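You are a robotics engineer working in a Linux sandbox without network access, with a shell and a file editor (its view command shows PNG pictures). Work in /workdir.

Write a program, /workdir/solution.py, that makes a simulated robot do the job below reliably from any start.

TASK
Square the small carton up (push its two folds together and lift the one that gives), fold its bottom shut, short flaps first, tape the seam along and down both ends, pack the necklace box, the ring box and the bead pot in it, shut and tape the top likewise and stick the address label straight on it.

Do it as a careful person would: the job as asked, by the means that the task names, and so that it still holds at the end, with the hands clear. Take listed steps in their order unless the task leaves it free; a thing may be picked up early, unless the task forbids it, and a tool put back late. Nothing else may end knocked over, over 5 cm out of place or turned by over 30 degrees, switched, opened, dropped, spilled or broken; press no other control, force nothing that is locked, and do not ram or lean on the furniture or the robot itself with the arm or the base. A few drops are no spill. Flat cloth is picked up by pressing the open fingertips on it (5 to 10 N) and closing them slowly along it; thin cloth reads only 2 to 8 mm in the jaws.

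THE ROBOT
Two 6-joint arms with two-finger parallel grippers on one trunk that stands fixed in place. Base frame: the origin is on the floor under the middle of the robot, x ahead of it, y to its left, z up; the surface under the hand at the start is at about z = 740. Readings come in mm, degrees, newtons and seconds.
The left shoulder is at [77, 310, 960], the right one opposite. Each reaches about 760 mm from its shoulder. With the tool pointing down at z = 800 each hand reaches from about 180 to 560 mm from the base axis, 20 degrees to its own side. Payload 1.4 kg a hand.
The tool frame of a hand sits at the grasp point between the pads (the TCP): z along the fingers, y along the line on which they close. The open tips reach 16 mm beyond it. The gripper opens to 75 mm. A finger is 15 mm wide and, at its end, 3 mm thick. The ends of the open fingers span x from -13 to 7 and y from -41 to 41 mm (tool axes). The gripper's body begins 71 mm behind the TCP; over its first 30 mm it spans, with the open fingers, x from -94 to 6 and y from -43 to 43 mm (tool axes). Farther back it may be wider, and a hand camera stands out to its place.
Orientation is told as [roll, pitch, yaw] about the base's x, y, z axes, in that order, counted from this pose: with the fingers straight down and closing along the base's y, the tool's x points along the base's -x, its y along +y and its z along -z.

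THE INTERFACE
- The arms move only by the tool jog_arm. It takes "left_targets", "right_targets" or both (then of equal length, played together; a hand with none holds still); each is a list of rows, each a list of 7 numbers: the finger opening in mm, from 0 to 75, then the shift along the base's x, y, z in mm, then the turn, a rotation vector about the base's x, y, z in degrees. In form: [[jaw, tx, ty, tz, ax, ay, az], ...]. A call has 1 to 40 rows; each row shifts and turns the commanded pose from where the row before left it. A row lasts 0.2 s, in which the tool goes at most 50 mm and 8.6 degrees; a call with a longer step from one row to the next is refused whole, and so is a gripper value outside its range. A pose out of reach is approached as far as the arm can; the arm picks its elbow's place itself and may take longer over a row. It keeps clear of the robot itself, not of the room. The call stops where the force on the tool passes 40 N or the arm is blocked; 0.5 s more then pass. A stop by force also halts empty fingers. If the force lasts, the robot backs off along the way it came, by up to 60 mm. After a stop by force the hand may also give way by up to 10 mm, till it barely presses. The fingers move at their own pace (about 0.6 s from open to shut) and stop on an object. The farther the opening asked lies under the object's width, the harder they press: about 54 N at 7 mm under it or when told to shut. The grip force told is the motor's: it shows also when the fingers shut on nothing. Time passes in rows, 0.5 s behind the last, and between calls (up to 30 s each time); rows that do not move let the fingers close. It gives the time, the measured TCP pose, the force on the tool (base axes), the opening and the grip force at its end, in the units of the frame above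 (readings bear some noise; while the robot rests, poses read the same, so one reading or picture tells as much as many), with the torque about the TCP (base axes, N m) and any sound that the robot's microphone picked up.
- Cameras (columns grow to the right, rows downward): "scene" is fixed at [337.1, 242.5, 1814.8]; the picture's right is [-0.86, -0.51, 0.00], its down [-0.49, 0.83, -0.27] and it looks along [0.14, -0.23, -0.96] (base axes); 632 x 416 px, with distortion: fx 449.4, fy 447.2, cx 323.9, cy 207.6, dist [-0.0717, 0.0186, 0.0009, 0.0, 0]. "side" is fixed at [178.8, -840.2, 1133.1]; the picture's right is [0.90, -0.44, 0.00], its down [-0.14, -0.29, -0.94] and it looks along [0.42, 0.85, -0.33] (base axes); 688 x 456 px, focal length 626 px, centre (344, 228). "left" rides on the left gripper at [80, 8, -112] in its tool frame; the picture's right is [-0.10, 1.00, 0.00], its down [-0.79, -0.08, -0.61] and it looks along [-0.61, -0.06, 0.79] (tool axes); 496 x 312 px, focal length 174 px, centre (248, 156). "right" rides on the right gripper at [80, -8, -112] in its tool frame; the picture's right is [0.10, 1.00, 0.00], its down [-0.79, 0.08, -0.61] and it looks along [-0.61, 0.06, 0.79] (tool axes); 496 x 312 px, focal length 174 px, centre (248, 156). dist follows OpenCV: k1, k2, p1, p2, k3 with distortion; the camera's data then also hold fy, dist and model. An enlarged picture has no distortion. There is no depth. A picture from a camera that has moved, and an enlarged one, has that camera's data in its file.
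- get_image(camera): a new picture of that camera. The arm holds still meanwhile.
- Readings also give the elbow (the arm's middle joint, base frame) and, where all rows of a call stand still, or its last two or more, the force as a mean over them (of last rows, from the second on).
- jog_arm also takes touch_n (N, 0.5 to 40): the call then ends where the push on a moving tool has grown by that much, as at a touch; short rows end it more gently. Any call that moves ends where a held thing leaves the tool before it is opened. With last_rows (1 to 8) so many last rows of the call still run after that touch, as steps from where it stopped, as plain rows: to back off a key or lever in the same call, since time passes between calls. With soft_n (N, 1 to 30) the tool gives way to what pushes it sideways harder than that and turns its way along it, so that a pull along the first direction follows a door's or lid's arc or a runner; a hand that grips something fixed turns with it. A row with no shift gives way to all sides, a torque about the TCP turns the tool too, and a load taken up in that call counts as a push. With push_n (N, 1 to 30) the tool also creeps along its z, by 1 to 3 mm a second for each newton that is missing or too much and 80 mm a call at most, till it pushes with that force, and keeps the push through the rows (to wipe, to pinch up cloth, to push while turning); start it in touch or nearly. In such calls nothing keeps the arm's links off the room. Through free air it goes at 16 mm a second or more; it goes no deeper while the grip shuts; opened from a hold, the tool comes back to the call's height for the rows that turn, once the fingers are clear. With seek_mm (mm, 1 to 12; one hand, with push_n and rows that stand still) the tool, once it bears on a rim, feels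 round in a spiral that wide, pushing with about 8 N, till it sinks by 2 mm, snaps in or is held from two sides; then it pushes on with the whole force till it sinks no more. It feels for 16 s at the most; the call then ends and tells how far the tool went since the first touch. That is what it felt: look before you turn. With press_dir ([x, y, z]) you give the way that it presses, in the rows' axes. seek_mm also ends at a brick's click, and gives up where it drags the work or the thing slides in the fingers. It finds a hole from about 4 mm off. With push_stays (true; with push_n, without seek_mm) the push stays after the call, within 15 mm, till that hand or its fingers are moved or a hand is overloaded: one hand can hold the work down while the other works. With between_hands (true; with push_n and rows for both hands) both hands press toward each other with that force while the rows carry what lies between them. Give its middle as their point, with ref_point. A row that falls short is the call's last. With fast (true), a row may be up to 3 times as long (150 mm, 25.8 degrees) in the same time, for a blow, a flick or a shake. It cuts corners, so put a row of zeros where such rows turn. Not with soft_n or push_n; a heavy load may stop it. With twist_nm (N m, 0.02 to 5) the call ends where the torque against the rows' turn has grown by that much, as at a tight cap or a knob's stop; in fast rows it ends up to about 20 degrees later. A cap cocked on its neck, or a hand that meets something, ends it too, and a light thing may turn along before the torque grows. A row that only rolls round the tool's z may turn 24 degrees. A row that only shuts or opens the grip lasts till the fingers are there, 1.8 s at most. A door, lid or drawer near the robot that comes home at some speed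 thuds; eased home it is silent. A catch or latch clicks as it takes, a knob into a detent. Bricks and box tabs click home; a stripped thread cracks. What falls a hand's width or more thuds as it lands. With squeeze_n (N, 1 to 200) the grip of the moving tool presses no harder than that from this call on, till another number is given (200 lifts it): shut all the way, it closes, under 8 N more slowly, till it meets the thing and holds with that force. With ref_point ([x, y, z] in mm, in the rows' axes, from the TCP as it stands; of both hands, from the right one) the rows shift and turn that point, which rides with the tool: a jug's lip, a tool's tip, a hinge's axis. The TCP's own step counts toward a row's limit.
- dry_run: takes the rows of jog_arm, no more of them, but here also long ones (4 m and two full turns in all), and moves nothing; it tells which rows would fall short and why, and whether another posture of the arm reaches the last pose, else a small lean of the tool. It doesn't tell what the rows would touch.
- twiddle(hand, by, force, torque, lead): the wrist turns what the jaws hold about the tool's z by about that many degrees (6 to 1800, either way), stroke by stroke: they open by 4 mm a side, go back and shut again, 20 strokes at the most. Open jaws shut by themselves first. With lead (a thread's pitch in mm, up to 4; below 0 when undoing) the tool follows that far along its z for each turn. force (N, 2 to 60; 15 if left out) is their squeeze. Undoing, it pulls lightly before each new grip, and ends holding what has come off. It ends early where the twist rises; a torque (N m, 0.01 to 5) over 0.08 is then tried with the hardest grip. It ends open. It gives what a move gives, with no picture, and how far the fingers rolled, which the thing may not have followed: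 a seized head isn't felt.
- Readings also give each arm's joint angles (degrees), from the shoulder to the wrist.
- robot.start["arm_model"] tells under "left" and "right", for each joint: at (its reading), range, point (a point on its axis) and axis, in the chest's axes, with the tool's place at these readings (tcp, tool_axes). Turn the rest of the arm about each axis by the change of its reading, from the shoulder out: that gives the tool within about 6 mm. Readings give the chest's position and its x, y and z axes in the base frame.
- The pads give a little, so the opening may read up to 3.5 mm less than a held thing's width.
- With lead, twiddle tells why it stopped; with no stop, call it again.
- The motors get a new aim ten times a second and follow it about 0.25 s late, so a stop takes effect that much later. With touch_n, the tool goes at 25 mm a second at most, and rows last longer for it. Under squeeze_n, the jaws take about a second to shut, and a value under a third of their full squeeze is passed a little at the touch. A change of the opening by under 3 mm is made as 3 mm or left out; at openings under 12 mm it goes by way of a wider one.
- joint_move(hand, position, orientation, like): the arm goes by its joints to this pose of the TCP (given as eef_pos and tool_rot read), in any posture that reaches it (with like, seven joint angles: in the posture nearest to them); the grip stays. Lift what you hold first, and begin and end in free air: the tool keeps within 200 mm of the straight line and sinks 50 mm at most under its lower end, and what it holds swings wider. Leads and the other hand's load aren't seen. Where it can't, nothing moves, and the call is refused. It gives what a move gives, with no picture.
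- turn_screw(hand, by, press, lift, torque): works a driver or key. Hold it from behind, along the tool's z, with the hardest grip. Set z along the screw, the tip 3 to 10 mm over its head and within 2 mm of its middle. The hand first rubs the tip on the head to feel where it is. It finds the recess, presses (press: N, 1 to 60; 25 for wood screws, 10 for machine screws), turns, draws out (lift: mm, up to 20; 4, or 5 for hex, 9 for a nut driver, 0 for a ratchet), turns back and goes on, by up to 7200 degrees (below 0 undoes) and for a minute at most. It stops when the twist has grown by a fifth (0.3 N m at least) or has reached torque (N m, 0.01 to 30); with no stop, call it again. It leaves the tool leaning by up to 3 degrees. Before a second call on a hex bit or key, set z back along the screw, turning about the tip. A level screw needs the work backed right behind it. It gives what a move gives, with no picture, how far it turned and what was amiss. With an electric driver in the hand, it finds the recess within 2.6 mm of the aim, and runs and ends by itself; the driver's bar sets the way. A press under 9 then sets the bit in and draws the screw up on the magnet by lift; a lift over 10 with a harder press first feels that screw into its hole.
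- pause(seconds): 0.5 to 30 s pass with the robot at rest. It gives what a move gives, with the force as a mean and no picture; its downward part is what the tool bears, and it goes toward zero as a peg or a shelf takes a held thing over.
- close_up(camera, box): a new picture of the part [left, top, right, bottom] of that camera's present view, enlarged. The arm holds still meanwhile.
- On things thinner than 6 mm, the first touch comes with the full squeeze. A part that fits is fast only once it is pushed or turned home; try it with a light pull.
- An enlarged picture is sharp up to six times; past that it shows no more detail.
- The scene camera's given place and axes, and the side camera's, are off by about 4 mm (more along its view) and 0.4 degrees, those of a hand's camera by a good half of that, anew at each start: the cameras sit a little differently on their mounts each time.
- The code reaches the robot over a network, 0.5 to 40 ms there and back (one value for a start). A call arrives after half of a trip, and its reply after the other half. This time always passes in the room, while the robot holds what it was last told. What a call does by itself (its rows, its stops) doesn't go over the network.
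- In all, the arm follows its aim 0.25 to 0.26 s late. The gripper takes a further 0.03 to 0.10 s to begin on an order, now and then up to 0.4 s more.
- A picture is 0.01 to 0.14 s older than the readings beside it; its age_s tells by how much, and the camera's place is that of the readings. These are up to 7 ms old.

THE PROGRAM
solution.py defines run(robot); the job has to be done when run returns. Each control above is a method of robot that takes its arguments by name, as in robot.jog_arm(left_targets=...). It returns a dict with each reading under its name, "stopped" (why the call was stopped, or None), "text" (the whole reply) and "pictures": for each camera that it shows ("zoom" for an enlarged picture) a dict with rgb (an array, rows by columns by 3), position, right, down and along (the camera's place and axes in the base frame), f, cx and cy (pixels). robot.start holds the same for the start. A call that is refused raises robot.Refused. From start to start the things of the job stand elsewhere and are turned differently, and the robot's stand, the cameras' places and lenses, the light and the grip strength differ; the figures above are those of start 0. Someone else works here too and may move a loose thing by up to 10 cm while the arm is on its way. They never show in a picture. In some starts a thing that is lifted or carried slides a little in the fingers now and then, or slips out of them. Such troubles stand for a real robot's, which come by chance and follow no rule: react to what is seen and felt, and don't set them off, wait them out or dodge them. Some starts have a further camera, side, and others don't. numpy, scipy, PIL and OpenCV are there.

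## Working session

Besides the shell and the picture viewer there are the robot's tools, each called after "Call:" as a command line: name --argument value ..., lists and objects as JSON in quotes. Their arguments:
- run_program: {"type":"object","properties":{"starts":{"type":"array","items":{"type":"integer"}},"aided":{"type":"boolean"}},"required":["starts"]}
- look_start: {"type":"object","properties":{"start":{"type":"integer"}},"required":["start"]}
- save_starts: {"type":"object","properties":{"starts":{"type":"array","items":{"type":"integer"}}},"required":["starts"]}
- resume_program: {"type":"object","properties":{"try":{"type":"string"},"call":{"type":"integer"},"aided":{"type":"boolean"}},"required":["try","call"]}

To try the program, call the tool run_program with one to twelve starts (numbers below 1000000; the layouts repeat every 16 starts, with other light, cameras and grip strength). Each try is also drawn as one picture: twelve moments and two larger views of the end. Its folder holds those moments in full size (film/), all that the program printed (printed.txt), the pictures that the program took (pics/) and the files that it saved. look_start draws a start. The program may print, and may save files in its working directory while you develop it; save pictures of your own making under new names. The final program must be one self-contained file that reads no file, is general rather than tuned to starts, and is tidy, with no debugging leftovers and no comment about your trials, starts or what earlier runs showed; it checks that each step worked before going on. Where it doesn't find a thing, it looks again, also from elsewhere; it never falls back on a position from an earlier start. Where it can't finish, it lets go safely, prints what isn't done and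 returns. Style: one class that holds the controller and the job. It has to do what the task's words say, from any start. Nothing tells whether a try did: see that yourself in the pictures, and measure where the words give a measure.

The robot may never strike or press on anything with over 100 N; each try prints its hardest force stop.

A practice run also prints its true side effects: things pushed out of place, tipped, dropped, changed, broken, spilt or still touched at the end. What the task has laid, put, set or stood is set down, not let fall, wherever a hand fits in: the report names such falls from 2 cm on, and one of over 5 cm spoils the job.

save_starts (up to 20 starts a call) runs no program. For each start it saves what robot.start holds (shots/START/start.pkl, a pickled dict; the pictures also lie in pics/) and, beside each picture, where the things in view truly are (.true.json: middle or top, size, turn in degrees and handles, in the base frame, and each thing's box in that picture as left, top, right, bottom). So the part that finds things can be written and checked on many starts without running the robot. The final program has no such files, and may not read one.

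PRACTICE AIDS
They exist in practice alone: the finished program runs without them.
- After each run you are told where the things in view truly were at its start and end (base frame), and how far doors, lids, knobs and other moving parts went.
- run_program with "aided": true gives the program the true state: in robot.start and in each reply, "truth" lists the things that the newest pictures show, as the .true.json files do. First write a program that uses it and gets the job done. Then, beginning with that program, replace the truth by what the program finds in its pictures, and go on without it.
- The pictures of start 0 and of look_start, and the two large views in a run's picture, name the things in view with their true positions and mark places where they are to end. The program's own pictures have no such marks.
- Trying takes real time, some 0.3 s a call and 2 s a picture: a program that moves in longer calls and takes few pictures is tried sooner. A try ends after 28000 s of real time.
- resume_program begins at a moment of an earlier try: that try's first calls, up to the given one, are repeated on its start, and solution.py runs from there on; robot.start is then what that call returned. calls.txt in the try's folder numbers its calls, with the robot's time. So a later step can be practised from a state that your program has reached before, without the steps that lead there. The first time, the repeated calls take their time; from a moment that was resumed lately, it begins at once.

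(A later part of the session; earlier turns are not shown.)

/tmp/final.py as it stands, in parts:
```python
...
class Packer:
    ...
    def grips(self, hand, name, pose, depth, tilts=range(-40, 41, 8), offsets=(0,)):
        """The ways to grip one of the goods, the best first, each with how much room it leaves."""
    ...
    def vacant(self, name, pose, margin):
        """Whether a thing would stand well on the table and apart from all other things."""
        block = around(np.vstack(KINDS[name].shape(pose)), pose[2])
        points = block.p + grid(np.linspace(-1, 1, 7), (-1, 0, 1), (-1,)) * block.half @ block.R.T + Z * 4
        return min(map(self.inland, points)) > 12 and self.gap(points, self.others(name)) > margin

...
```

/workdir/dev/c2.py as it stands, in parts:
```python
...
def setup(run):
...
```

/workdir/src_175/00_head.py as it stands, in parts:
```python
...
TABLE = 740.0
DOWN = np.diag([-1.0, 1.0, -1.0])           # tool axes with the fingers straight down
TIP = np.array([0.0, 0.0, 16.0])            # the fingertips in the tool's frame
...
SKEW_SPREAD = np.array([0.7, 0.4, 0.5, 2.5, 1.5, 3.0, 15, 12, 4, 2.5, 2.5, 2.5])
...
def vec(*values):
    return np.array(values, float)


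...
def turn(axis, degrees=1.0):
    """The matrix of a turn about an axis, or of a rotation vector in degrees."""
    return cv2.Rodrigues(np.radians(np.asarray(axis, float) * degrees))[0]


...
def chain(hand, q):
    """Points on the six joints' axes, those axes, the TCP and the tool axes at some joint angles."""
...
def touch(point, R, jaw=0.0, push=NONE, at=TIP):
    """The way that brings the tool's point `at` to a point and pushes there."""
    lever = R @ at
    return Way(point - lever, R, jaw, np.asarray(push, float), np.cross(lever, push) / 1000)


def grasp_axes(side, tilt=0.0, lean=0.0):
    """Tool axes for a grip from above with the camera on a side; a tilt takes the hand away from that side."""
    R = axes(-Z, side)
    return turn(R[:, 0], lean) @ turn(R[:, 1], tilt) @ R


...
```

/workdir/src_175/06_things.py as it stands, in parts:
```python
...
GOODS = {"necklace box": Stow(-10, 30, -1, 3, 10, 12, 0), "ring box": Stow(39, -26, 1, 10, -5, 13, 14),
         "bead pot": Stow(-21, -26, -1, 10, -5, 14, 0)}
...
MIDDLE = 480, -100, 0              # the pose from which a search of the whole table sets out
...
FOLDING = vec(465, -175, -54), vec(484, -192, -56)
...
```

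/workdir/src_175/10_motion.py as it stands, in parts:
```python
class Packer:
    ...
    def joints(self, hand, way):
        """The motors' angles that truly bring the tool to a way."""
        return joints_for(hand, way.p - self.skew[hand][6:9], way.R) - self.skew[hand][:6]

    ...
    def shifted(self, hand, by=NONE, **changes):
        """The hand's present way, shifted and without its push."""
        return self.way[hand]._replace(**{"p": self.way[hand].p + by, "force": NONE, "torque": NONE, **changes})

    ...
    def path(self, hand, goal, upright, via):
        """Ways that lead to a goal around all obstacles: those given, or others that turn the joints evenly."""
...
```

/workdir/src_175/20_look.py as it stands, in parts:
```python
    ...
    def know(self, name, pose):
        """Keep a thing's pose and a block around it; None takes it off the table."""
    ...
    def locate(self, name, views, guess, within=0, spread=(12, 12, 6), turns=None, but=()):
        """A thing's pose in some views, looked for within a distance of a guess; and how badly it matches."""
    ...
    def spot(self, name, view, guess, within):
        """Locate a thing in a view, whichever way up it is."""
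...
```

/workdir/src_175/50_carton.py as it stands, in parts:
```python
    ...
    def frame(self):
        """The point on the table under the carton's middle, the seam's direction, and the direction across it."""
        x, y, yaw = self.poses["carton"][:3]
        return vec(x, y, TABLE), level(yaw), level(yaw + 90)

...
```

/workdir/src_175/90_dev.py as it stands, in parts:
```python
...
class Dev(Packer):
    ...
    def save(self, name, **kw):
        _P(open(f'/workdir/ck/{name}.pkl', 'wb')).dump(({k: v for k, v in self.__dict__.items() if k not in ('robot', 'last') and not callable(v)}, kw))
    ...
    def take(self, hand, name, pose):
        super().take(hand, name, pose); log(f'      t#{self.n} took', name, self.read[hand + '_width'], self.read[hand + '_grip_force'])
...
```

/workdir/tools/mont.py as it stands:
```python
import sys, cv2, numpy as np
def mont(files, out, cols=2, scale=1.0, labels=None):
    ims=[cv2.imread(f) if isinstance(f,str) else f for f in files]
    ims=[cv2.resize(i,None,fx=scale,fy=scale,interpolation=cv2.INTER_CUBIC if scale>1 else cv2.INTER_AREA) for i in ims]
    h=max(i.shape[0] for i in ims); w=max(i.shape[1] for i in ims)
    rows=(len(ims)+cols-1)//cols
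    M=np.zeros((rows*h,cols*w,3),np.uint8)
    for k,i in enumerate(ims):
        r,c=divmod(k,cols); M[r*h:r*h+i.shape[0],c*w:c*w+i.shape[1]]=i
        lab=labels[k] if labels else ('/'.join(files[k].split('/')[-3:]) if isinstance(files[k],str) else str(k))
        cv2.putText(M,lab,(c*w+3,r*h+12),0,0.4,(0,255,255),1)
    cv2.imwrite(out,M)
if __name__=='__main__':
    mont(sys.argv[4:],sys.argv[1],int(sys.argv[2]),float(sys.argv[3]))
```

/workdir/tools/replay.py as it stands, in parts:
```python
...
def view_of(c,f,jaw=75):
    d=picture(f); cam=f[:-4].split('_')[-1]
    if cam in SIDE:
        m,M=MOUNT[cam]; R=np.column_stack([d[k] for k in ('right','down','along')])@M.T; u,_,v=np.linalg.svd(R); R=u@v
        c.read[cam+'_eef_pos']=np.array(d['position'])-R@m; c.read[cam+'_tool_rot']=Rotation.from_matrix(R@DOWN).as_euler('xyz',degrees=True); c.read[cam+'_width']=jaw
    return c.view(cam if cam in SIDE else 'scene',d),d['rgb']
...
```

View /workdir/view/a.png

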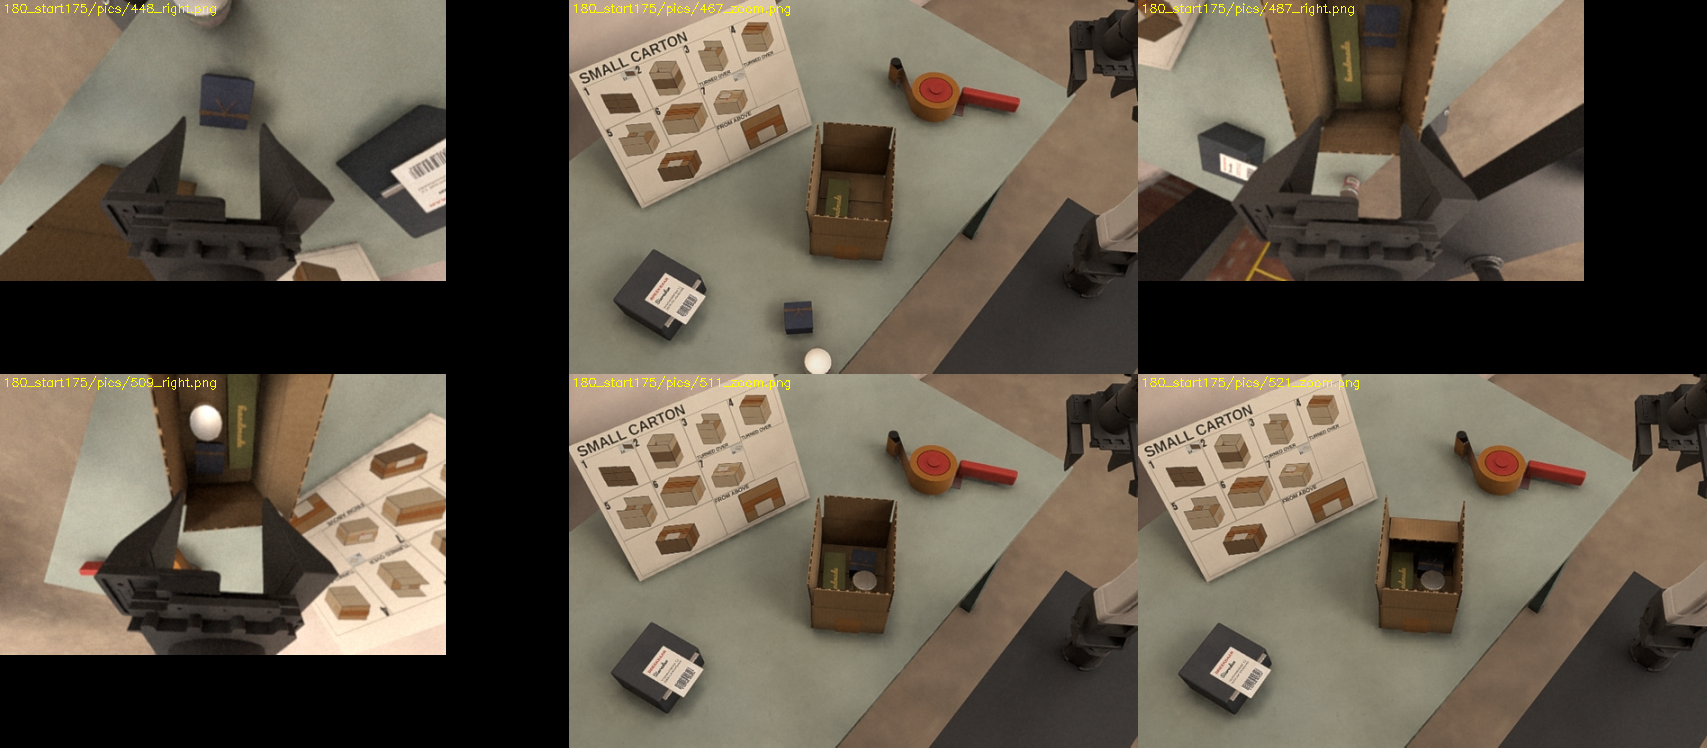

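```bash
cd /workdir; grep -H "no free path" runs/1[3-8]*/printed.txt runs/1[3-8]*/log.txt 2>/dev/null | cut -c1-200; python3 - <<'E'
import glob
from PIL import Image, ImageDraw
runs=sorted(glob.glob('runs/180_start*'))
tiles=[]
for r in runs:
    ims=sorted(glob.glob(r+'/film/*.png')); im=Image.open(ims[-1]).convert('RGB')
    tiles.append((r[-3:],im))
W,H=470,310
out=Image.new('RGB',(W*4,H*3))
for k,(n,im) in enumerate(tiles):
    im=im.resize((W,H),Image.LANCZOS); ImageDraw.Draw(im).text((4,4),n,fill=(255,255,0)); out.paste(im,(k%4*W,k//4*H))
out.save('view/a.png')
E
```

```text
runs/137_start89/printed.txt:trouble: no free path for the right arm
runs/137_start89/printed.txt:trouble: no free path for the right arm
runs/137_start89/printed.txt:trouble: no free path for the right arm
runs/151_start87/printed.txt:trouble: no free path for the left arm
runs/151_start87/printed.txt:trouble: no free path for the left arm
runs/151_start87/printed.txt:trouble: no free path for the left arm
runs/151_start87/printed.txt:trouble: no free path for the left arm
runs/151_start87/printed.txt:trouble: no free path for the left arm
runs/171_start134/printed.txt:trouble: no free path for the left arm
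runs/180_start175/printed.txt:trouble: no free path for the right arm
runs/137_start89/log.txt:TROUBLE #52 no free path for the right arm ['review:1856', 'park:685', 'travel:667']
runs/137_start89/log.txt:TROUBLE #52 no free path for the right arm ['review:1856', 'park:685', 'travel:667']
runs/137_start89/log.txt:TROUBLE #52 no free path for the right arm ['park:685', 'travel:667']
runs/151_start87/log.txt:TROUBLE #326 no free path for the left arm ['slide:1486', 'carry:1474', 'approach:722', 'travel:709', 'path:705']
runs/151_start87/log.txt:TROUBLE #335 no free path for the left arm ['slide:1486', 'carry:1474', 'approach:722', 'travel:709', 'path:705']
runs/151_start87/log.txt:TROUBLE #344 no free path for the left arm ['slide:1486', 'carry:1474', 'approach:722', 'travel:709', 'path:705']
runs/151_start87/log.txt:TROUBLE #353 no free path for the left arm ['slide:1486', 'carry:1474', 'approach:722', 'travel:709', 'path:705']
runs/151_start87/log.txt:TROUBLE #362 no free path for the left arm ['slide:1486', 'carry:1474', 'approach:722', 'travel:709', 'path:705']
```

View /workdir/view/a.png

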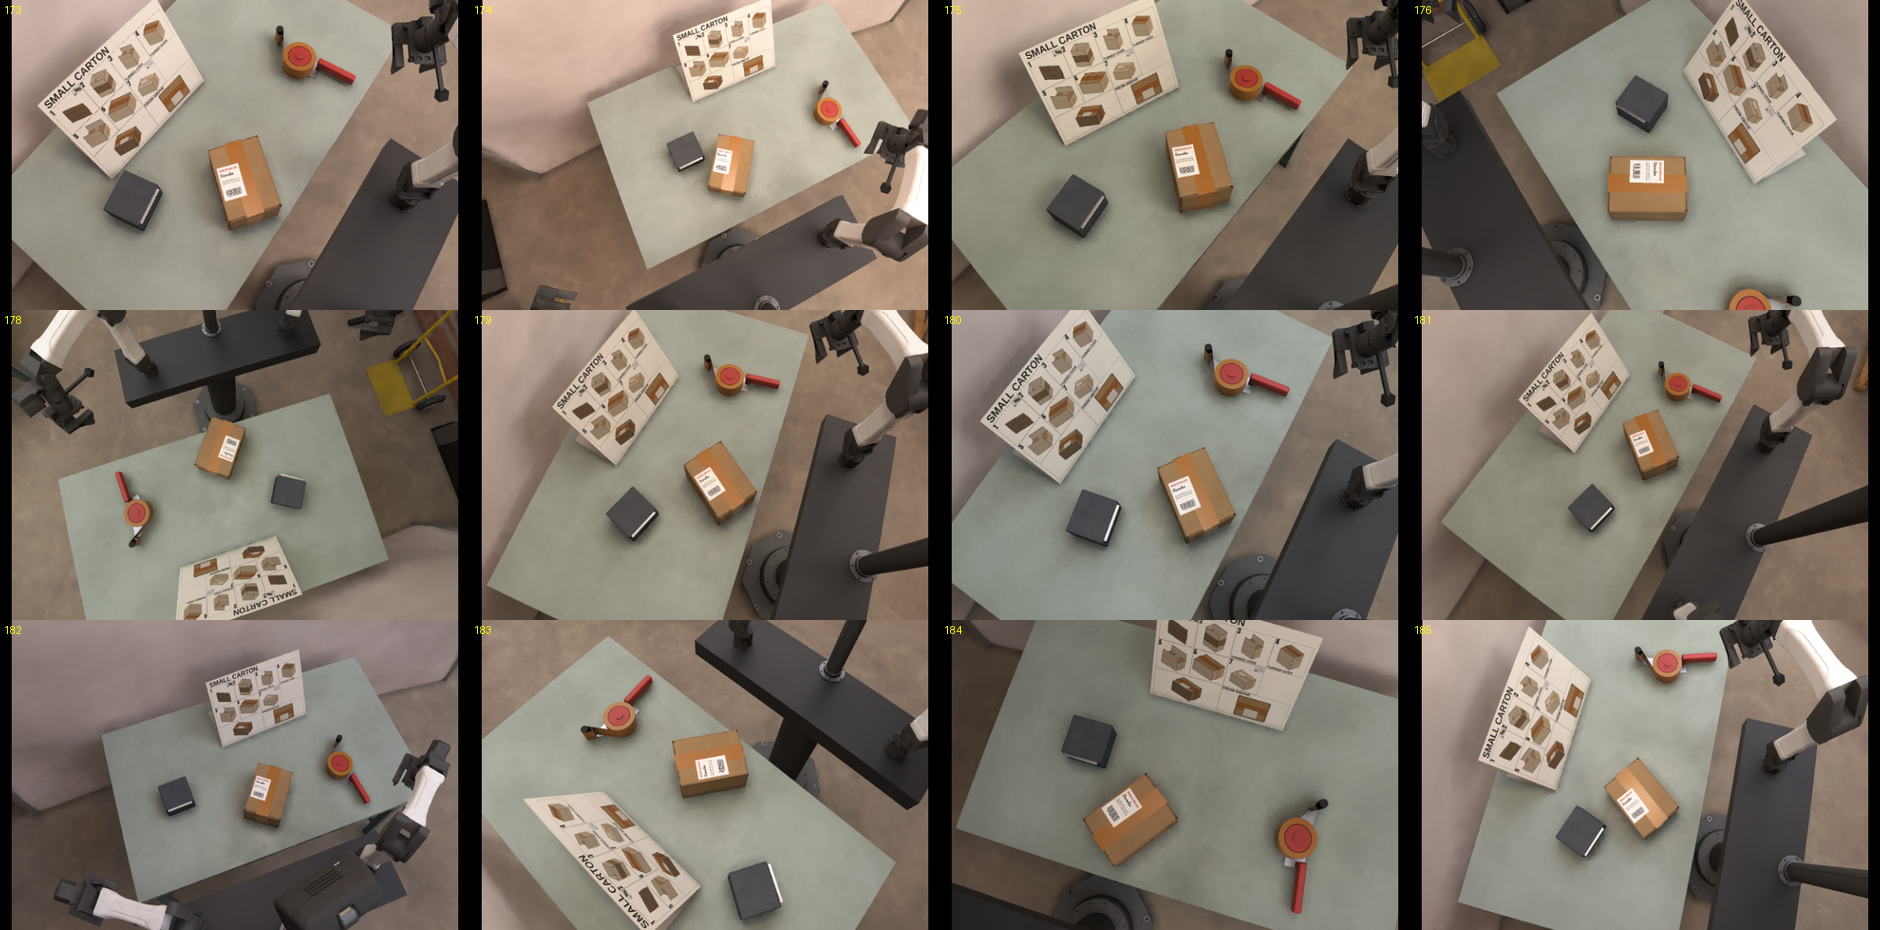

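```bash
cd /workdir; for s in 181 183 184; do echo == $s; ls runs/180_start$s; head -3 runs/180_start$s/calls.txt; grep -vE 's (jog_arm|get_image|close_up)$' runs/180_start$s/calls.txt | head; ls runs/180_start$s/pics | grep png | sed 's/.png//; s/_zoom/z/; s/_right/r/; s/_left/l/' | tr '\n' ' '; echo; done
```

```text
== 181
calls.txt
film
film.png
pics
printed.txt
solution.py
1 2.2 s jog_arm
2 3.0 s joint_move
3 6.0 s jog_arm
2 3.0 s joint_move
4 6.7 s joint_move
94 183.0 s joint_move
96 187.9 s joint_move
000l 000r 000_scene 000_side 006z 007z 010l 012l 015l 017l 020l 022l 025l 027z 030r 032r 035r 037r 040r 043r 045r 048z 049l 050r 051z 053z 056r 060r 067r 075z 076z 077z 081z 090z 091z 095z 119z 120z 123z 132z 133z 137z 145z 146z 150z 158z 159z 162z 169z 170z 174z 191z 192z 195z 206z 207z 211z 218z 219z 223r 227r 234r 237z 240r 242r 244r 246r 248r 250r 252r 254r 256r 258r 261r 265r 267r 269r 271r 273r 275r 277r 279r 282r 284r 286r 288r 290r 292r 294r 296r 303r 309z 310z 312l 316r 318z 319z 322z 330z 331z 335z 342z 343z 347z 355z 356z 358l 362l 375r 379r 385z 386z 389l 393l 406r 411r 417z 424r 426z 427z 429r 433r 439z 446r 448z 449z 451l 455l 468r 472r 477z 485r 487z 488z 491z 497z 498z 501z 508z 509z 512z 528z 529z 532z 542z 543z 547z 554z 555z 558r 562r 568r 571z 575r 577r 579r 581r 583r 585r 587r 589r 591r 593r 595r 599r 601r 603r 605r 607r 609r 611r 613r 615r 617r 619r 621r 623r 625r 627r 629r 636r 642z 643z 645l 648r 650z 651z 652z 659z 688z 689z 690z 691z 693r 697r 704r 710z 711z 712z 
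== 183
calls.txt
film
film.png
pics
printed.txt
solution.py
1 2.5 s jog_arm
2 3.2 s joint_move
3 6.3 s jog_arm
2 3.2 s joint_move
4 7.0 s joint_move
517 1103.0 s joint_move
519 1107.2 s joint_move
000l 000r 000_scene 000_side 006z 007z 010l 012l 015l 017l 020l 022l 025l 027z 030r 032r 035r 037r 040r 042r 045r 047z 048l 050r 051z 054z 057r 059r 065r 072r 080z 081z 082z 086z 096z 097z 101z 110z 111z 115z 124z 125z 129z 143z 144z 147z 156z 157z 160z 167z 168z 172z 179z 180z 184z 200z 201z 205z 215z 216z 220z 228z 229z 232r 238r 244r 247z 251r 253r 255r 257r 259r 261r 263r 265r 267r 269r 274r 276r 278r 280r 282r 284r 286r 288r 290r 292r 294r 296r 298r 300r 303r 309r 316z 317z 319l 322r 325z 326z 329z 337z 338z 341z 349z 350z 352z 361z 362z 364l 368l 382r 387r 392z 399r 401z 402z 404l 409l 422r 427r 433z 440r 442z 443z 445l 450l 464r 468r 473z 481r 483z 484z 487z 493z 494z 498z 504z 505z 508z 524z 525z 528z 538z 539z 543z 550z 551z 554r 556r 561r 576z 577z 578z 579z 580z 582r 586r 592r 598z 599z 600z 602r 606r 613r 619z 620z 621z 624r 628r 634r 637z 640r 642r 644r 646r 648r 650r 652r 654r 656r 659r 661r 665r 667r 669r 671r 673r 675r 677r 679r 681r 683r 685r 687r 689r 691r 693r 699r 706z 707z 709l 712r 714z 715z 716z 724z 753z 754z 755z 756z 758r 762r 768r 774z 775z 776z 
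== 184
calls.txt
film
film.png
pics
printed.txt
solution.py
1 2.9 s jog_arm
2 3.6 s joint_move
3 6.6 s jog_arm
2 3.6 s joint_move
4 7.3 s joint_move
377 757.0 s joint_move
381 761.2 s joint_move
000l 000r 000_scene 000_side 006z 007z 010l 012l 014l 017l 019l 022l 024l 027z 030r 032r 035r 038r 040r 043r 045r 048z 049l 050r 051z 055z 057r 059r 064r 071r 079z 080z 083l 087l 101r 103r 107r 119z 123z 137z 138z 141z 150z 151z 154z 162z 163z 167z 174z 175z 178z 195z 196z 200z 211z 212z 215z 223z 224z 228r 232r 238r 241z 245r 247r 249r 251r 253r 255r 257r 259r 261r 263r 265r 267r 272r 274r 276r 278r 280r 282r 284r 286r 288r 290r 292r 294r 296r 298r 300r 303r 305r 311r 318z 319z 321l 324r 327z 328z 331z 339z 340z 343z 351z 352z 354z 363z 364z 366l 370l 384r 389r 394z 401r 404z 405z 407l 409l 413l 424z 425z 428r 431z 432z 433z 435r 437r 441r 446z 453r 455z 456z 459r 463r 468z 475r 477z 478z 481z 488z 489z 492z 500z 501z 504z 510z 511z 514z 530z 531z 534z 545z 546z 549z 556z 557z 560r 565r 572r 575z 578r 580r 582r 584r 586r 588r 590r 592r 594r 596r 598r 600r 604r 606r 608r 610r 612r 614r 616r 619r 621r 623r 625r 627r 629r 631r 633r 635r 637r 643r 649z 650z 652l 656r 658z 659z 660z 667z 697z 698z 699z 700z 702r 704r 708r 714r 720z 721z 722z 
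```

```bash
cd /workdir; A=runs/180_start181/pics; B=runs/180_start183/pics; C=runs/180_start184/pics; python3 tools/mont.py view/a.png 4 0.72 $A/095_zoom.png $A/119_zoom.png $A/379_right.png $A/385_zoom.png $B/561_right.png $B/577_zoom.png $B/599_zoom.png $B/620_zoom.png $C/405_zoom.png $C/413_left.png $C/425_zoom.png $C/432_zoom.png
```

```text
(no output)
```

View /workdir/view/a.png

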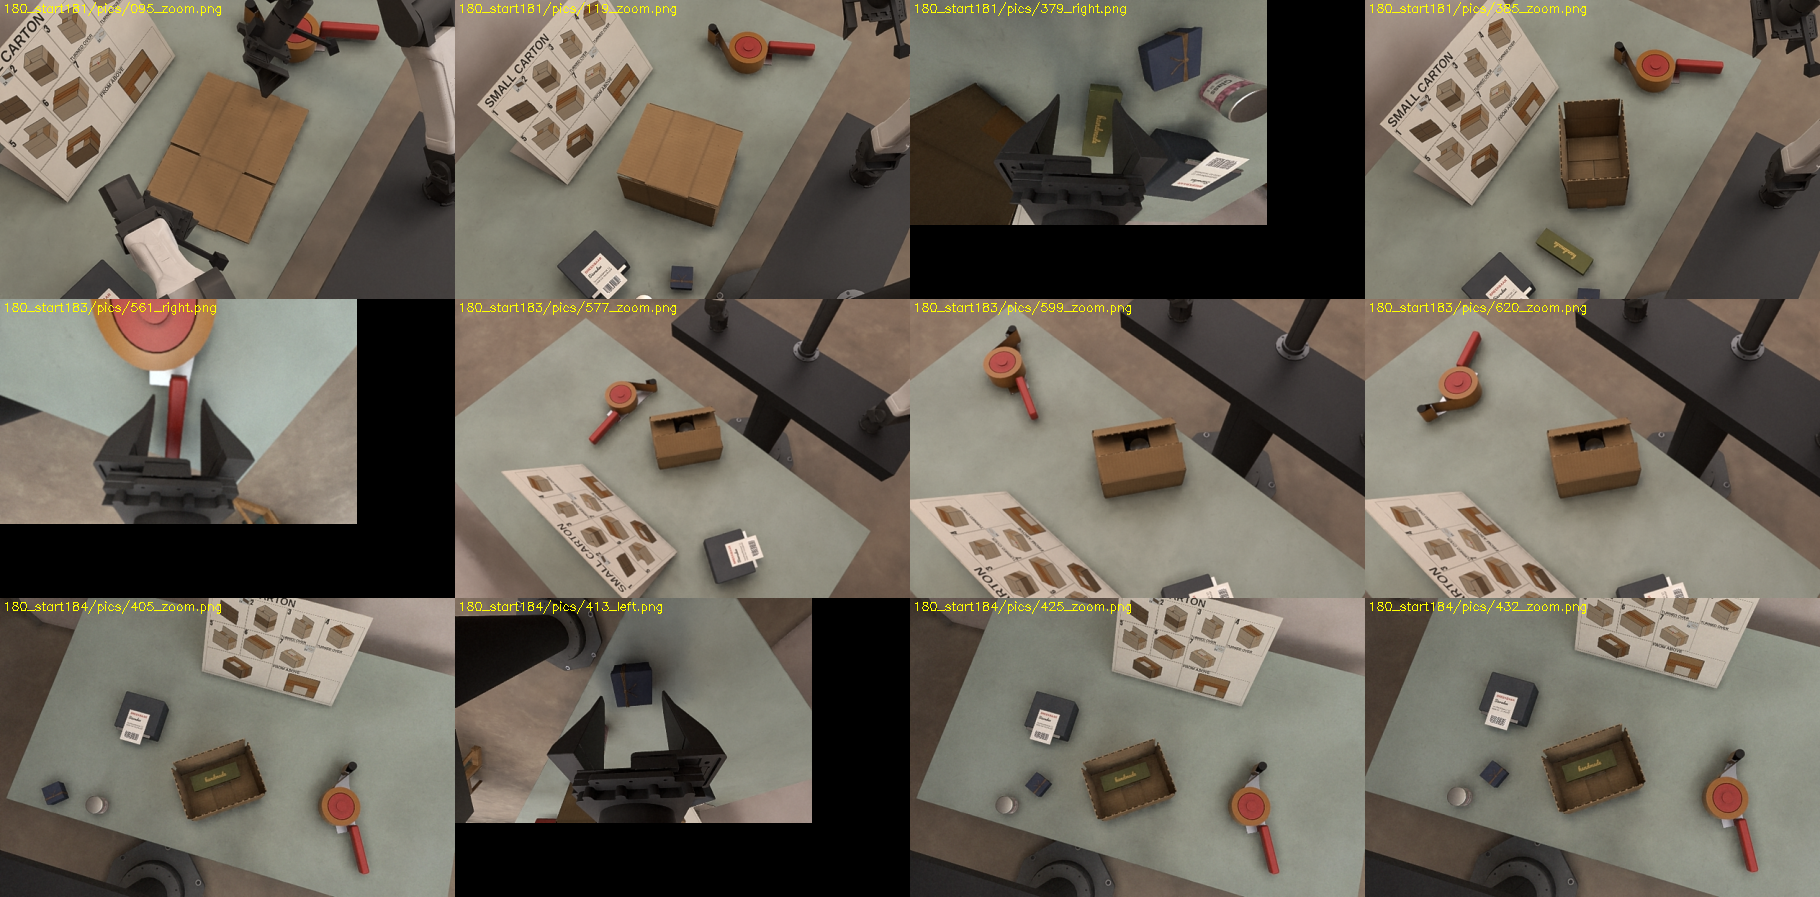

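```bash
cd /workdir; cat tools/replay.py tools/env.py; sed -n '395,416p' runs/180_start175/calls.txt | tr '\n' ';'; cat src/06_things.py | sed -n '95,187p'
```

```text
exec(open('/workdir/tools/fake.py').read().split('class Fake(')[0])
import glob, os
class _U(pickle.Unpickler):
    def persistent_load(self, n): return globals()[n]
_S=pickle.load(open('/workdir/shots/0/start.pkl','rb'))
def _mount(h):
    c=Packer(FakeRobot(0)); p,R=c.reading(h); pic=_S['pictures'][h]
    return R.T@(np.array(pic['position'])-p), R.T@np.column_stack([pic[k] for k in ('right','down','along')])
MOUNT={h:_mount(h) for h in SIDE}
def picture(f):
    d=json.load(open(f[:-4]+'.json')); d['rgb']=cv2.imread(f)[...,::-1]; return d
def state(ck):
    c=Packer(FakeRobot(0)); d,kw=_U(open(f'/workdir/ck/{ck}.pkl','rb')).load(); c.__dict__.update(d); return c
def view_of(c,f,jaw=75):
    d=picture(f); cam=f[:-4].split('_')[-1]
    if cam in SIDE:
        m,M=MOUNT[cam]; R=np.column_stack([d[k] for k in ('right','down','along')])@M.T; u,_,v=np.linalg.svd(R); R=u@v
        c.read[cam+'_eef_pos']=np.array(d['position'])-R@m; c.read[cam+'_tool_rot']=Rotation.from_matrix(R@DOWN).as_euler('xyz',degrees=True); c.read[cam+'_width']=jaw
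    return c.view(cam if cam in SIDE else 'scene',d),d['rgb']
def numbered(run):
    """call number -> picture file"""
    calls=[int(l.split()[0]) for l in open(f'/workdir/runs/{run}/calls.txt') if l.split()[3] in ('get_image','close_up')]
    fs=[f for f in sorted(glob.glob(f'/workdir/runs/{run}/pics/*.png')) if not os.path.basename(f).startswith('000')]
    assert len(calls)==len(fs),(len(calls),len(fs))
    return dict(zip(calls,fs))
def cks(run): return sorted(int(f.split('_')[-1][:-4]) for f in glob.glob(f"/workdir/ck/{run.replace('start','')}_*.pkl"))
def before(run,n): return state(f"{run.replace('start','')}_{max(k for k in cks(run) if k<n)}")
def draw(rgb,view,parts,col=(255,255,0),k=1):
    out=rgb
    for part in parts: cv2.polylines(out,[cv2.convexHull(np.round((project(view,part)*k-0.5)*16).astype(np.int32))],True,col,1,cv2.LINE_AA,4)
    return out
def show(sight):
    v,m,kn=sight; return (np.dstack([m*kn,m*kn,m*kn+0.4*~kn])*255).clip(0,255).astype(np.uint8)
import sys; sys.path.insert(0,'/workdir/tools')
from mont import mont
_state=state
def state(ck):
    c=_state(ck); g=c.poses.get('tape gun')
    if g is not None and len(g)==3: c.know('tape gun',(*g,0,0))
    if c.gun_home is not None and len(c.gun_home)==3: c.gun_home=vec(*c.gun_home,0,0)
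    return c
import glob
src=''.join(open(f).read() for f in sorted(glob.glob('/workdir/src/[0-8]*.py')))
exec(src)
np.set_printoptions(precision=1, suppress=True, linewidth=170)
395 809.4 s jog_arm;396 809.4 s get_image;397 810.7 s jog_arm;398 811.7 s jog_arm;399 812.6 s jog_arm;400 812.6 s get_image;401 814.1 s jog_arm;402 817.2 s jog_arm;403 818.2 s jog_arm;404 824.3 s jog_arm;405 825.7 s jog_arm;406 828.0 s jog_arm;407 829.0 s jog_arm;408 829.9 s jog_arm;409 830.8 s jog_arm;410 832.7 s jog_arm;411 833.6 s jog_arm;412 834.6 s jog_arm;413 835.5 s jog_arm;414 837.0 s jog_arm;415 838.3 s jog_arm;416 839.3 s jog_arm;    return np.clip((values - low) / (high - low), 0, 1)


def patch_size(mask):
    """For each pixel of a mask, how many pixels its patch has."""
    _, patches, stats, _ = cv2.connectedComponentsWithStats(mask.astype(np.uint8))
    return stats[patches, cv2.CC_STAT_AREA]


def paler(view, low, high):
    """What is paler than the table top, as far as the exposure lets that show; glare on the table itself is left out."""
    pale = ramp(view.light, min(low, view.glare - 0.09), min(high, view.glare - 0.02)).astype(np.float32)
    glaring = (pale > 0) & (patch_size(pale > 0) > 0.1 * pale.size)
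    return pale * ~glaring


def table_colour(view):
    return (np.hypot(view.red, view.yellow) < 0.075) & (np.abs(view.light) < 0.45)


def card_colour(view):
    return ramp(view.yellow, 0.11, 0.18) * ramp(view.red, 0.1, 0.16) * ramp(view.red, 1.0, 0.8)


def label_colour(view):
    """The label is white, and its print counts as part of it."""
    white = cv2.morphologyEx(paler(view, 0.1, 0.22), cv2.MORPH_CLOSE, cv2.getStructuringElement(cv2.MORPH_ELLIPSE, (7, 7)))
    return np.where(patch_size(white < 0.9) < 2500, 1, white)


def gun_colour(view):
    """The gun's handle and hub are red, and its tape is brown."""
    return np.maximum(ramp(view.red - np.maximum(view.yellow, 0), 0.2, 0.3),
                      0.4 * ramp(np.minimum(view.red, view.yellow + 0.05), 0.17, 0.27))


def pot_colour(view):
    """The pot's lid is pale, and the beads in it are pink."""
    pink = view.red - view.yellow
    beads = np.maximum(ramp(pink, 0.035, 0.065) * ramp(view.light, -0.8, -0.6),
                       ramp(pink, -0.02, 0.03) * ramp(view.red, 0.1, 0.16))
    return (1 - card_colour(view)) * np.maximum(paler(view, 0.25, 0.35), beads)


# For each thing: its shape, how much a pixel looks like it, after how many degrees it looks the same again,
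# the ends of its pose in all the ways that it may rest, and the shades of its parts.
# The flat carton's pose is the middle of the wall that lies on the table, heading for the fold that has to come up.
Kind = namedtuple("Kind", "shape colour period rests shades", defaults=([()], None))
KINDS = {
    "tape gun": Kind(gun, gun_colour, 360, [(0, 0), (180, -5), (90, -6), (-90, -20)], (1, 0.4, 0.4, 1, 0.4, 1, 0)),
    "flat carton": Kind(rigid(panel(-97.5, 1.7, 99, 1.7, 121), panel(99, 1.7, 237, 6.5, 116.5), panel(-97, 5.5, 41, 10.5, 116.5),
                              panel(41, 11, 237.5, 11, 121), panel(-100, 3, 240, 9, 50)), card_colour, 180),
    "carton": Kind(carton, card_colour, 180),
    "feeder": Kind(rigid(grid((-60, 60), (-60, 60), (0, 73))),
                   lambda view: np.maximum(ramp(view.light, -0.45, -0.65), 0.8 * label_colour(view)), 90),
    "label": Kind(rigid(grid((-45, 45), (-30, 30), (75,))), label_colour, 180),
    "necklace box": Kind(tipping(X, grid((-70, 70), (-22, 22), (0, 26))),
                         lambda view: ramp(view.yellow - view.red, 0.1, 0.18) * ramp(view.yellow, 0.14, 0.22),
                         180, [(0,), (90,)]),
    "ring box": Kind(tipping(Y, grid((-25, 25), (-25, 25), (0, 36))),
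                     lambda view: np.maximum(ramp(view.yellow, -0.06, -0.14) * ramp(view.light, -0.2, -0.4),
                                             ramp(view.light, -0.7, -0.9)), 90, [(0,), (90,)]),
    "bead pot": Kind(tipping(Y, disc(0, 0, 24, (50, 55)), disc(0, 0, 22, (0, 36))), pot_colour, 15, [(0,), (90,)]),
}
# Grips on the gun's handle: the hand's slant, its camera's side (1: towards the roll) and the place along the gun.
TAPING_GRIP = 17, 1, -192
GUN_GRIPS = (25, -1, -208), TAPING_GRIP, (38, -1, -202), (10, -1, -222), (0, 1, -196), (-20, 1, -210)
GUN_ROUTE = vec(440, -440, 90, 0, 22), vec(440, -440, 180, 0, 22)        # its poses while it is turned round for taping
LABEL_ROOM = grid((-48, 48), (-33, 33), (45, 80))   # what the hands have to keep out of at the label on its feeder
LABEL_HEIGHT = TABLE + 75
FIXED = ("feeder", "label", "tape gun")
# How each of the goods goes into the carton: its place along and across the seam, the side of the hand's camera,
# the hand's tilt and lean, and how deep and how far off its middle it is gripped.
Stow = namedtuple("Stow", "along across side tilt lean depth offset")
GOODS = {"necklace box": Stow(-10, 30, -1, 3, 10, 12, 0), "ring box": Stow(39, -26, 1, 10, -5, 13, 14),
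         "bead pot": Stow(-21, -26, -1, 10, -5, 14, 0)}
# The table, the part of it where the instructions stand, and the robot's stand.
ROOM = [Block(vec(1000, 0, 0), np.eye(3), vec(780, 2000, TABLE)), Block(vec(1020, -200, TABLE), np.eye(3), vec(300, 450, 280)),
        Block(vec(0, 0, 460), np.eye(3), vec(110, 400, 480))]
MIDDLE = 480, -100, 0              # the pose from which a search of the whole table sets out
# The upper flaps in the order of folding: where the carton's pose holds their angle, and the angle that counts as folded.
FLAPS = {"right": (6, 46), "left": (5, 46), "far": (8, 26), "near": (7, 26)}
# Where the carton stands (x, y, the yaw of its seam) to have its bottom and its top folded, to be taped, and to be rolled over.
FOLDING = vec(465, -175, -54), vec(484, -192, -56)
TAPING = vec(442, -104, -37)
LYING = vec(480, -160, -65)        # where it is best stood up from
ROLLING = vec(432, -192, -54), vec(425, -212, -54), vec(430, -235, -54)
# The part of the table that all this takes, and the part that both hands reach.
WORK = np.vstack([disc(*place[:2], share * radius, (TABLE + 8,))
                  for place, radius in ((TAPING, 175), (FOLDING[1], 130), (ROLLING[1], 150)) for share in (0.3, 0.55, 0.8, 1)])
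HANDOVER = np.vstack([disc(385, 45, radius, (TABLE + 8,)) for radius in (20, 50, 80, 105)])
```

```bash
cd /workdir; cat > dev/p1.py <<'E'
exec(open('/workdir/dev/c2.py').read().split("if __name__")[0])
np.set_printoptions(precision=1,suppress=True,linewidth=200)
run='180_start175'; c,N=setup(run); P=f'/workdir/runs/{run}/pics/'
c.know('flat carton',None)
v,_=view_of(c,P+'467_zoom.png'); v2,_=view_of(c,P+'468_zoom.png')
for n in ('necklace box',): c.know(n,None)
c.know('carton',(484,-192,-56,0,0,0,0,0,0,90))
pose,m=c.locate('carton',[v],c.poses['carton'],0,(12,12,5)); print(pose,m); c.know('carton',pose)
for n in ('ring box','bead pot','tape gun'):
    c.know(n,None); p,m=c.spot(n,v2,MIDDLE,1500); print(n,p,m); c.know(n,p)
c.know('label',(586,186,11)); c.seams=1
print(c.poses)
keep=dict(c.poses)
def trial(pose,carton=None):
    for n,p in keep.items(): c.know(n,p)
    if carton is not None: c.know('carton',(*carton,*keep['carton'][3:]))
    name='ring box'; stow=GOODS[name]; c.know(name,pose); c.held['right']=np.zeros((0,3))
    room,way=c.grips('right',name,pose,stow.depth,(stow.tilt,),(stow.offset,))[0]
    c.way['left']=touch(vec(230,540,990),turn(Z,50)@turn(Y,-20)@DOWN,75)
    c.read['right_eef_pos']=way.p; c.read['right_tool_rot']=Rotation.from_matrix(way.R@DOWN).as_euler('xyz',degrees=True); c.read['right_width']=49
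    c.way['right']=way._replace(jaw=0); c.take('right',name,pose); c.way['right']=c.shifted('right',Z*12)
    height=(way.p+way.R@TIP)[2]-TABLE
    middle,seam,across=c.frame(); along=stow.along-stow.side*stow.offset
    goal=touch(middle+seam*along+across*8+Z*(8+height+192),grasp_axes(stow.side*seam,stow.tilt,stow.side*16),0)
    q0,q1=c.joints('right',c.way['right']),c.joints('right',goal)
    t=time.time()
    try: r=len(c.path('right',goal,True,()))
    except Trouble as e: r=str(e)
    print(pose,round(room,1),q0.round(),q1.round(),c.room('right',q0,49).round(),r,round(time.time()-t,1))
if __name__=='__main__':
    for d in [(0,0,0),(3,0,0),(-3,0,0),(0,3,0),(0,-3,0),(0,0,4),(0,0,-4),(-8,0,0),(0,-8,0),(8,0,0)]:
        trial(keep['ring box']+vec(*d,0))
E
timeout 500 python3 dev/p1.py
```

```text
[ 484.  -186.5  -54.4    0.     0.     0.     0.     0.     0.    90. ] 0.10405841
ring box [407.5  54.7 -45.6   0. ] 0.11278586
bead pot [319.2 101.   -5.8   0. ] 0.18734239
tape gun [ 487.8 -562.5   26.1    0.     0. ] 0.10000485
{'feeder': array([624. , 196.9,   9.3]), 'carton': array([ 484. , -186.5,  -54.4,    0. ,    0. ,    0. ,    0. ,    0. ,    0. ,   90. ]), 'ring box': array([407.5,  54.7, -45.6,   0. ]), 'bead pot': array([319.2, 101. ,  -5.8,   0. ]), 'tape gun': array([ 487.8, -562.5,   26.1,    0. ,    0. ]), 'label': array([586., 186.,  11.])}
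[407.5  54.7 -45.6   0. ] 6.9 [ 56.  66.  48.  68. 100. -78.] [  20.   20.   86.   56.   95. -105.] [-10. 237. 146. 129.  57.  -3. 559. 574. 472. 104. 173. 259. 230. 293.  50.  25.] 9 0.3
[410.5  54.7 -45.6   0. ] 6.1 [ 55.  67.  47.  68. 100. -79.] [  20.   20.   86.   56.   95. -105.] [-10. 234. 148. 126.  55.  -2. 558. 574. 471. 101. 175. 261. 232. 294.  49.  23.] 9 0.3
[404.5  54.7 -45.6   0. ] 7.2 [36. 64. 53. 65. 80. 81.] [  20.   20.   86.   56.   95. -105.] [-10. 134. 219. 104. -15.  13. 477. 494. 389.  96. 298. 370. 299. 438.  53.  32.] 23 2.4
[407.5  57.7 -45.6   0. ] 7.8 [36. 65. 50. 66. 80. 81.] [  20.   20.   86.   56.   95. -105.] [-10. 131. 222. 100. -14.  14. 479. 497. 391.  92. 298. 369. 300. 436.  52.  28.] 23 2.4
[407.5  51.7 -45.6   0. ] 7.8 [ 56.  65.  50.  67. 100. -79.] [  20.   20.   86.   56.   95. -105.] [-10. 237. 147. 129.  54.  -2. 556. 571. 469. 105. 175. 262. 232. 295.  51.  28.] 8 0.3
[407.5  54.7 -41.6   0. ] 7.8 [ 56.  63.  53.  64. 100. -82.] [  20.   20.   86.   56.   95. -105.] [-10. 235. 145. 128.  56.  -2. 560. 576. 473. 107. 172. 261. 232. 295.  54.  32.] 10 0.5
[407.5  54.7 -49.6   0. ] 7.3 [35. 62. 56. 63. 80. 85.] [  20.   20.   86.   56.   95. -105.] [-10. 135. 224. 108. -15.  14. 476. 491. 387.  95. 300. 371. 301. 440.  57.  36.] 24 2.5
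[399.5  54.7 -45.6   0. ] 10.1 [36. 62. 56. 63. 80. 81.] [  20.   20.   86.   56.   95. -105.] [-10. 139. 214. 106. -12.   9. 479. 494. 390. 100. 294. 369. 295. 436.  55.  36.] 23 2.3
[407.5  46.7 -45.6   0. ] 7.8 [ 55.  64.  53.  65. 100. -79.] [  20.   20.   86.   56.   95. -105.] [-10. 237. 148. 130.  50.  -2. 552. 567. 464. 107. 178. 267. 235. 300.  52.  32.] 10 0.5
[415.5  54.7 -45.6   0. ] 4.6 [ 55.  68.  45.  69. 100. -79.] [  20.   20.   86.   56.   95. -105.] [-10. 229. 150. 121.  52.  -2. 556. 574. 470.  96. 179. 263. 236. 297.  49.  20.] 9 0.3
```

```bash
cd /workdir; cat > dev/p2.py <<'E'
exec(open('/workdir/dev/p1.py').read().split("def trial")[0])
rng=np.random.default_rng(int(sys.argv[1])); T=time.time(); res=Counter()
def trial(name,pose,carton,k=0):
    for n,p in keep.items(): c.know(n,p)
    c.know('ring box',None)
    c.know('carton',(*carton,*keep['carton'][3:]))
    stow=GOODS[name]; c.know(name,pose); c.held['right']=np.zeros((0,3))
    room,way=c.grips('right',name,pose,stow.depth,(stow.tilt,),(stow.offset,))[k]
    if room<4 or not c.vacant(name,pose,15): return None
    c.way['left']=touch(vec(230,540,990),turn(Z,50)@turn(Y,-20)@DOWN,75)
    p,R=chain('right',c.joints('right',way))[2:]
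    c.read['right_eef_pos']=p; c.read['right_tool_rot']=Rotation.from_matrix(R@DOWN).as_euler('xyz',degrees=True); c.read['right_width']=49
    c.way['right']=way._replace(jaw=0); c.take('right',name,pose); c.way['right']=c.shifted('right',Z*12)
    height=(way.p+way.R@TIP)[2]-TABLE
    middle,seam,across=c.frame(); along=stow.along-stow.side*stow.offset
    goal=touch(middle+seam*along+across*8+Z*(8+height+192),grasp_axes(stow.side*seam,stow.tilt,stow.side*16),0)
    q0,q1=c.joints('right',c.way['right']),c.joints('right',goal)
    try: r=len(c.path('right',goal,True,()))
    except Trouble as e: r=str(e); print(name,k,pose,carton,round(room,1),q0.round(),q1.round(),c.room('right',q0,49).round(),c.room('right',q1,49).round(),r,flush=True)
    res[name,k,abs(q0[5]-q1[5])>120,isinstance(r,str)]+=1
    return r
while time.time()-T<400:
    name=list(GOODS)[rng.integers(3)]
    c.skew['right']=rng.normal(size=12)*SKEW_SPREAD*vec(*[1]*6,0.3,0.3,0.5,1,1,1)
    a=(name,vec(rng.uniform(340,430),rng.uniform(0,80),rng.uniform(-180,180),0),FOLDING[1]+rng.normal(size=3)*(5,5,2))
    if isinstance(trial(*a),str): print('   second:',trial(*a,1))
for k in sorted(res): print(k,res[k])
E
(timeout 560 python3 dev/p2.py 1 | tail -n +6 > /tmp/p2a.txt &  timeout 560 python3 dev/p2.py 2 | tail -n +6 > /tmp/p2b.txt; wait); cut -c1-260 /tmp/p2a.txt /tmp/p2b.txt | tail -60
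```

```text
ring box 0 [ 382.3   49.9 -137.2    0. ] [ 482.9 -190.   -57.9] 17.8 [36. 56. 67. 59. 81. 91.] [ 19.  20.  86.  58.  97. -94.] [-10. 159. 197. 118.   2. 481. 489. 389. 110.  -1. 289. 368. 286. 439.  64.  53.] [172. 149. 267. 302. 282. 319. 345. 239. 302.  -1. 
   second: 7
bead pot 0 [427.9  33.   45.5   0. ] [ 478.7 -193.4  -55.3] 16.3 [ 51.  55.  65.  58.  99. -99.] [ 6. 31. 65. 75. 73. 62.] [-10. 199. 170.  -5. 123. 530. 558. 449. 103.  26. 214. 311. 273. 339.  67.  48.] [171. 136. 299. 215. 285. 334. 346. 262. 290.  -2. 437.
   second: 22
ring box 0 [403.7  72.9 126.2   0. ] [ 482.3 -192.6  -61.2] 11.4 [37. 62. 56. 63. 81. 90.] [  19.   21.   85.   58.   99. -100.] [-10. 146. 222. 103.   6. 495. 507. 405.  89.  14. 290. 354. 286. 431.  59.  36.] [172. 151. 267. 302. 280. 318. 341. 236. 302.  -1
   second: None
ring box 0 [ 425.5   63.1 -166.9    0. ] [ 492.1 -197.3  -56.2] 4.1 [ 35.  55.  71.  55.  81. 114.] [  17.   21.   84.   60.   95. -104.] [-10. 154. 222.   1. 103.  32. 482. 497. 399.  91.  -2. 308. 371. 314. 449.  68.   3.] [172. 138. 270. 241. 306. 290. 310.
   second: None
necklace box 0 [419.2   5.7 -57.7   0. ] [ 488.6 -186.4  -54.3] 6.4 [ 47.  57.  66.  56.  92. -74.] [ 7. 30. 72. 64. 79. 63.] [-10. 216. 180. 122.   9. 479. 494. 390. 103. -16. 248. 350. 298. 374.  62.  51.] [172. 125. 291. 264. 240. 322. 339. 246. 266.  -1. 4
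   second: None
ring box 0 [361.2  34.   53.9   0. ] [ 484.4 -185.1  -56.7] 10.3 [39. 55. 71. 56. 79. 75.] [  22.   20.   85.   56.   95. -101.] [-10. 168. 172. 123.  -6. 477. 485. 384. 113.  -8. 263. 371. 280. 424.  57.  59.] [172. 146. 264. 299. 279. 323. 350. 243. 298.  -1
   second: 6
ring box 0 [387.   58.8 136.5   0. ] [ 486.  -199.5  -54.6] 12.1 [37. 61. 57. 64. 80. 80.] [  18.   21.   85.   58.   95. -108.] [-10. 150. 200.  -2. 108.  -2. 488. 501. 397.  99.  10. 284. 362. 284. 431.  54.  38.] [172. 144. 268. 232. 310. 291. 310. 338. 232
   second: 10
necklace box 0 [414.3  17.5 -61.    0. ] [ 481.3 -180.1  -56. ] 10.7 [ 47.  58.  63.  61.  92. -75.] [ 7. 27. 75. 66. 80. 60.] [-10. 222. 183. 122.  -0. 492. 504. 402. 100. -11. 246. 335. 286. 371.  64.  47.] [172. 134. 285. 261. 232. 330. 343. 252. 261.  -1. 
   second: None
ring box 0 [ 395.8   75.6 -155.6    0. ] [ 491.6 -191.9  -53.6] 18.5 [37. 56. 68. 59. 82. 97.] [  17.   23.   82.   62.   97. -114.] [-10. 169. 217. 117.  -1. 508. 509. 413.  98.  19. 288. 351. 279. 440.  64.  53.] [172. 138. 272. 304. 288. 314. 346. 238. 303.
   second: None
ring box 0 [423.4  55.7 111.5   0. ] [ 489.9 -193.6  -55.9] 13.5 [35. 56. 66. 57. 79. 96.] [  19.   21.   83.   60.   94. -112.] [-10. 143. 227.  -7. 104.  28. 480. 486. 388.  93.  -9. 299. 380. 314. 441.  73.  51.] [172. 140. 270. 251. 304. 287. 313. 343. 236
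   second: None
bead pot 0 [424.1  30.3 141.8   0. ] [ 483.8 -191.4  -56.4] 14.3 [ 51.  57.  62.  62.  97. -89.] [ 6. 32. 64. 75. 71. 64.] [-10. 206. 170.  -2. 123. 524. 548. 442. 105.  20. 214. 306. 275. 338.  61.  46.] [173. 132. 304. 193. 280. 334. 347. 263. 286.  -0. 438.
   second: 27
bead pot 0 [ 420.4   29.5 -167.5    0. ] [ 480.8 -186.7  -58.2] 16.0 [ 50.  55.  65.  61.  99. -99.] [ 6. 33. 62. 77. 73. 63.] [-10. 207. 169.  -2. 129. 527. 552. 445. 110.  19. 220. 308. 270. 346.  59.  48.] [170. 137. 303. 194. 285. 340. 351. 267. 288.  -3. 
   second: 18
bead pot 0 [415.   17.   49.7   0. ] [ 480.4 -188.8  -59.6] 17.4 [ 49.  53.  68.  60. 101. -88.] [ 5. 32. 63. 76. 75. 67.] [-10. 216. 168.  -1. 135. 515. 534. 430. 119.  13. 230. 313. 277. 357.  64.  55.] [173. 139. 304. 214. 279. 339. 349. 266. 284.  -0. 441.
bead pot 1 [415.   17.   49.7   0. ] [ 480.4 -188.8  -59.6] 14.7 [  49.   47.   78.   53.  100. -103.] [ 5. 32. 63. 76. 75. 67.] [-10. 211. 163.  -1. 142. 521. 546. 439. 124.  17. 233. 324. 272. 367.  77.  35.] [171. 139. 304. 213. 280. 339. 349. 266. 286.  -2
   second: no free path for the right arm
('bead pot', 0, np.False_, False) 92
('bead pot', 0, np.True_, False) 99
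('bead pot', 0, np.True_, True) 4
('bead pot', 1, np.True_, False) 3
('bead pot', 1, np.True_, True) 1
('necklace box', 0, np.False_, False) 114
('necklace box', 0, np.True_, False) 37
('necklace box', 0, np.True_, True) 2
('ring box', 0, np.False_, False) 71
('ring box', 0, np.True_, False) 31
('ring box', 0, np.True_, True) 7
('ring box', 1, np.False_, False) 3
ring box 0 [414.1  77.2 123.3   0. ] [ 481.4 -199.3  -55.4] 7.7 [37. 64. 50. 64. 80. 92.] [  19.   19.   86.   56.   95. -107.] [-10. 139. 229.  97.  16. 496. 509. 406.  79.  15. 285. 354. 292. 415.  60.  28.] [172. 149. 264. 311. 289. 312. 337. 232. 310.  -1.
   second: None
bead pot 0 [426.1  38.3 163.7   0. ] [ 484.5 -186.   -55.2] 15.3 [ 52.  56.  64.  58. 101. -95.] [ 7. 32. 63. 74. 75. 64.] [-10. 201. 167.  -0. 117. 534. 562. 453. 101.  24. 208. 303. 269. 333.  66.  48.] [171. 131. 304. 210. 277. 337. 352. 266. 281.  -2. 436.
   second: 27
ring box 0 [425.   63.4 -58.5   0. ] [ 495.7 -193.6  -57.2] 10.0 [36. 64. 53. 66. 80. 93.] [  20.   23.   83.   60.   96. -104.] [-10. 129. 230.  -2.  95.  28. 480. 494. 390.  80.   2. 294. 371. 309. 433.  57.  32.] [172. 135. 269. 221. 301. 288. 311. 343. 235
   second: None
ring box 0 [417.4  74.5 -50.5   0. ] [ 484.4 -189.8  -56.7] 7.9 [35. 65. 51. 64. 80. 88.] [  18.   19.   88.   54.   96. -102.] [-10. 127. 234.  88.  19. 491. 510. 403.  76.   2. 303. 357. 297. 436.  63.  28.] [172. 146. 263. 302. 282. 319. 346. 239. 302.  -1.
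   second: None
ring box 0 [411.2  71.6 128.5   0. ] [ 476.  -189.8  -56.8] 7.3 [36. 66. 49. 66. 83. 84.] [  20.   19.   88.   56.   99. -106.] [-10. 135. 228.  95.  13. 490. 506. 402.  83.  -2. 299. 358. 293. 434.  55.  26.] [172. 155. 259. 305. 281. 322. 345. 241. 304.  -1.
   second: None
('bead pot', 0, np.False_, False) 84
('bead pot', 0, np.True_, False) 131
('bead pot', 0, np.True_, True) 1
('bead pot', 1, np.True_, False) 1
('necklace box', 0, np.False_, False) 115
('necklace box', 0, np.True_, False) 55
('ring box', 0, np.False_, False) 78
('ring box', 0, np.True_, False) 27
('ring box', 0, np.True_, True) 4
```

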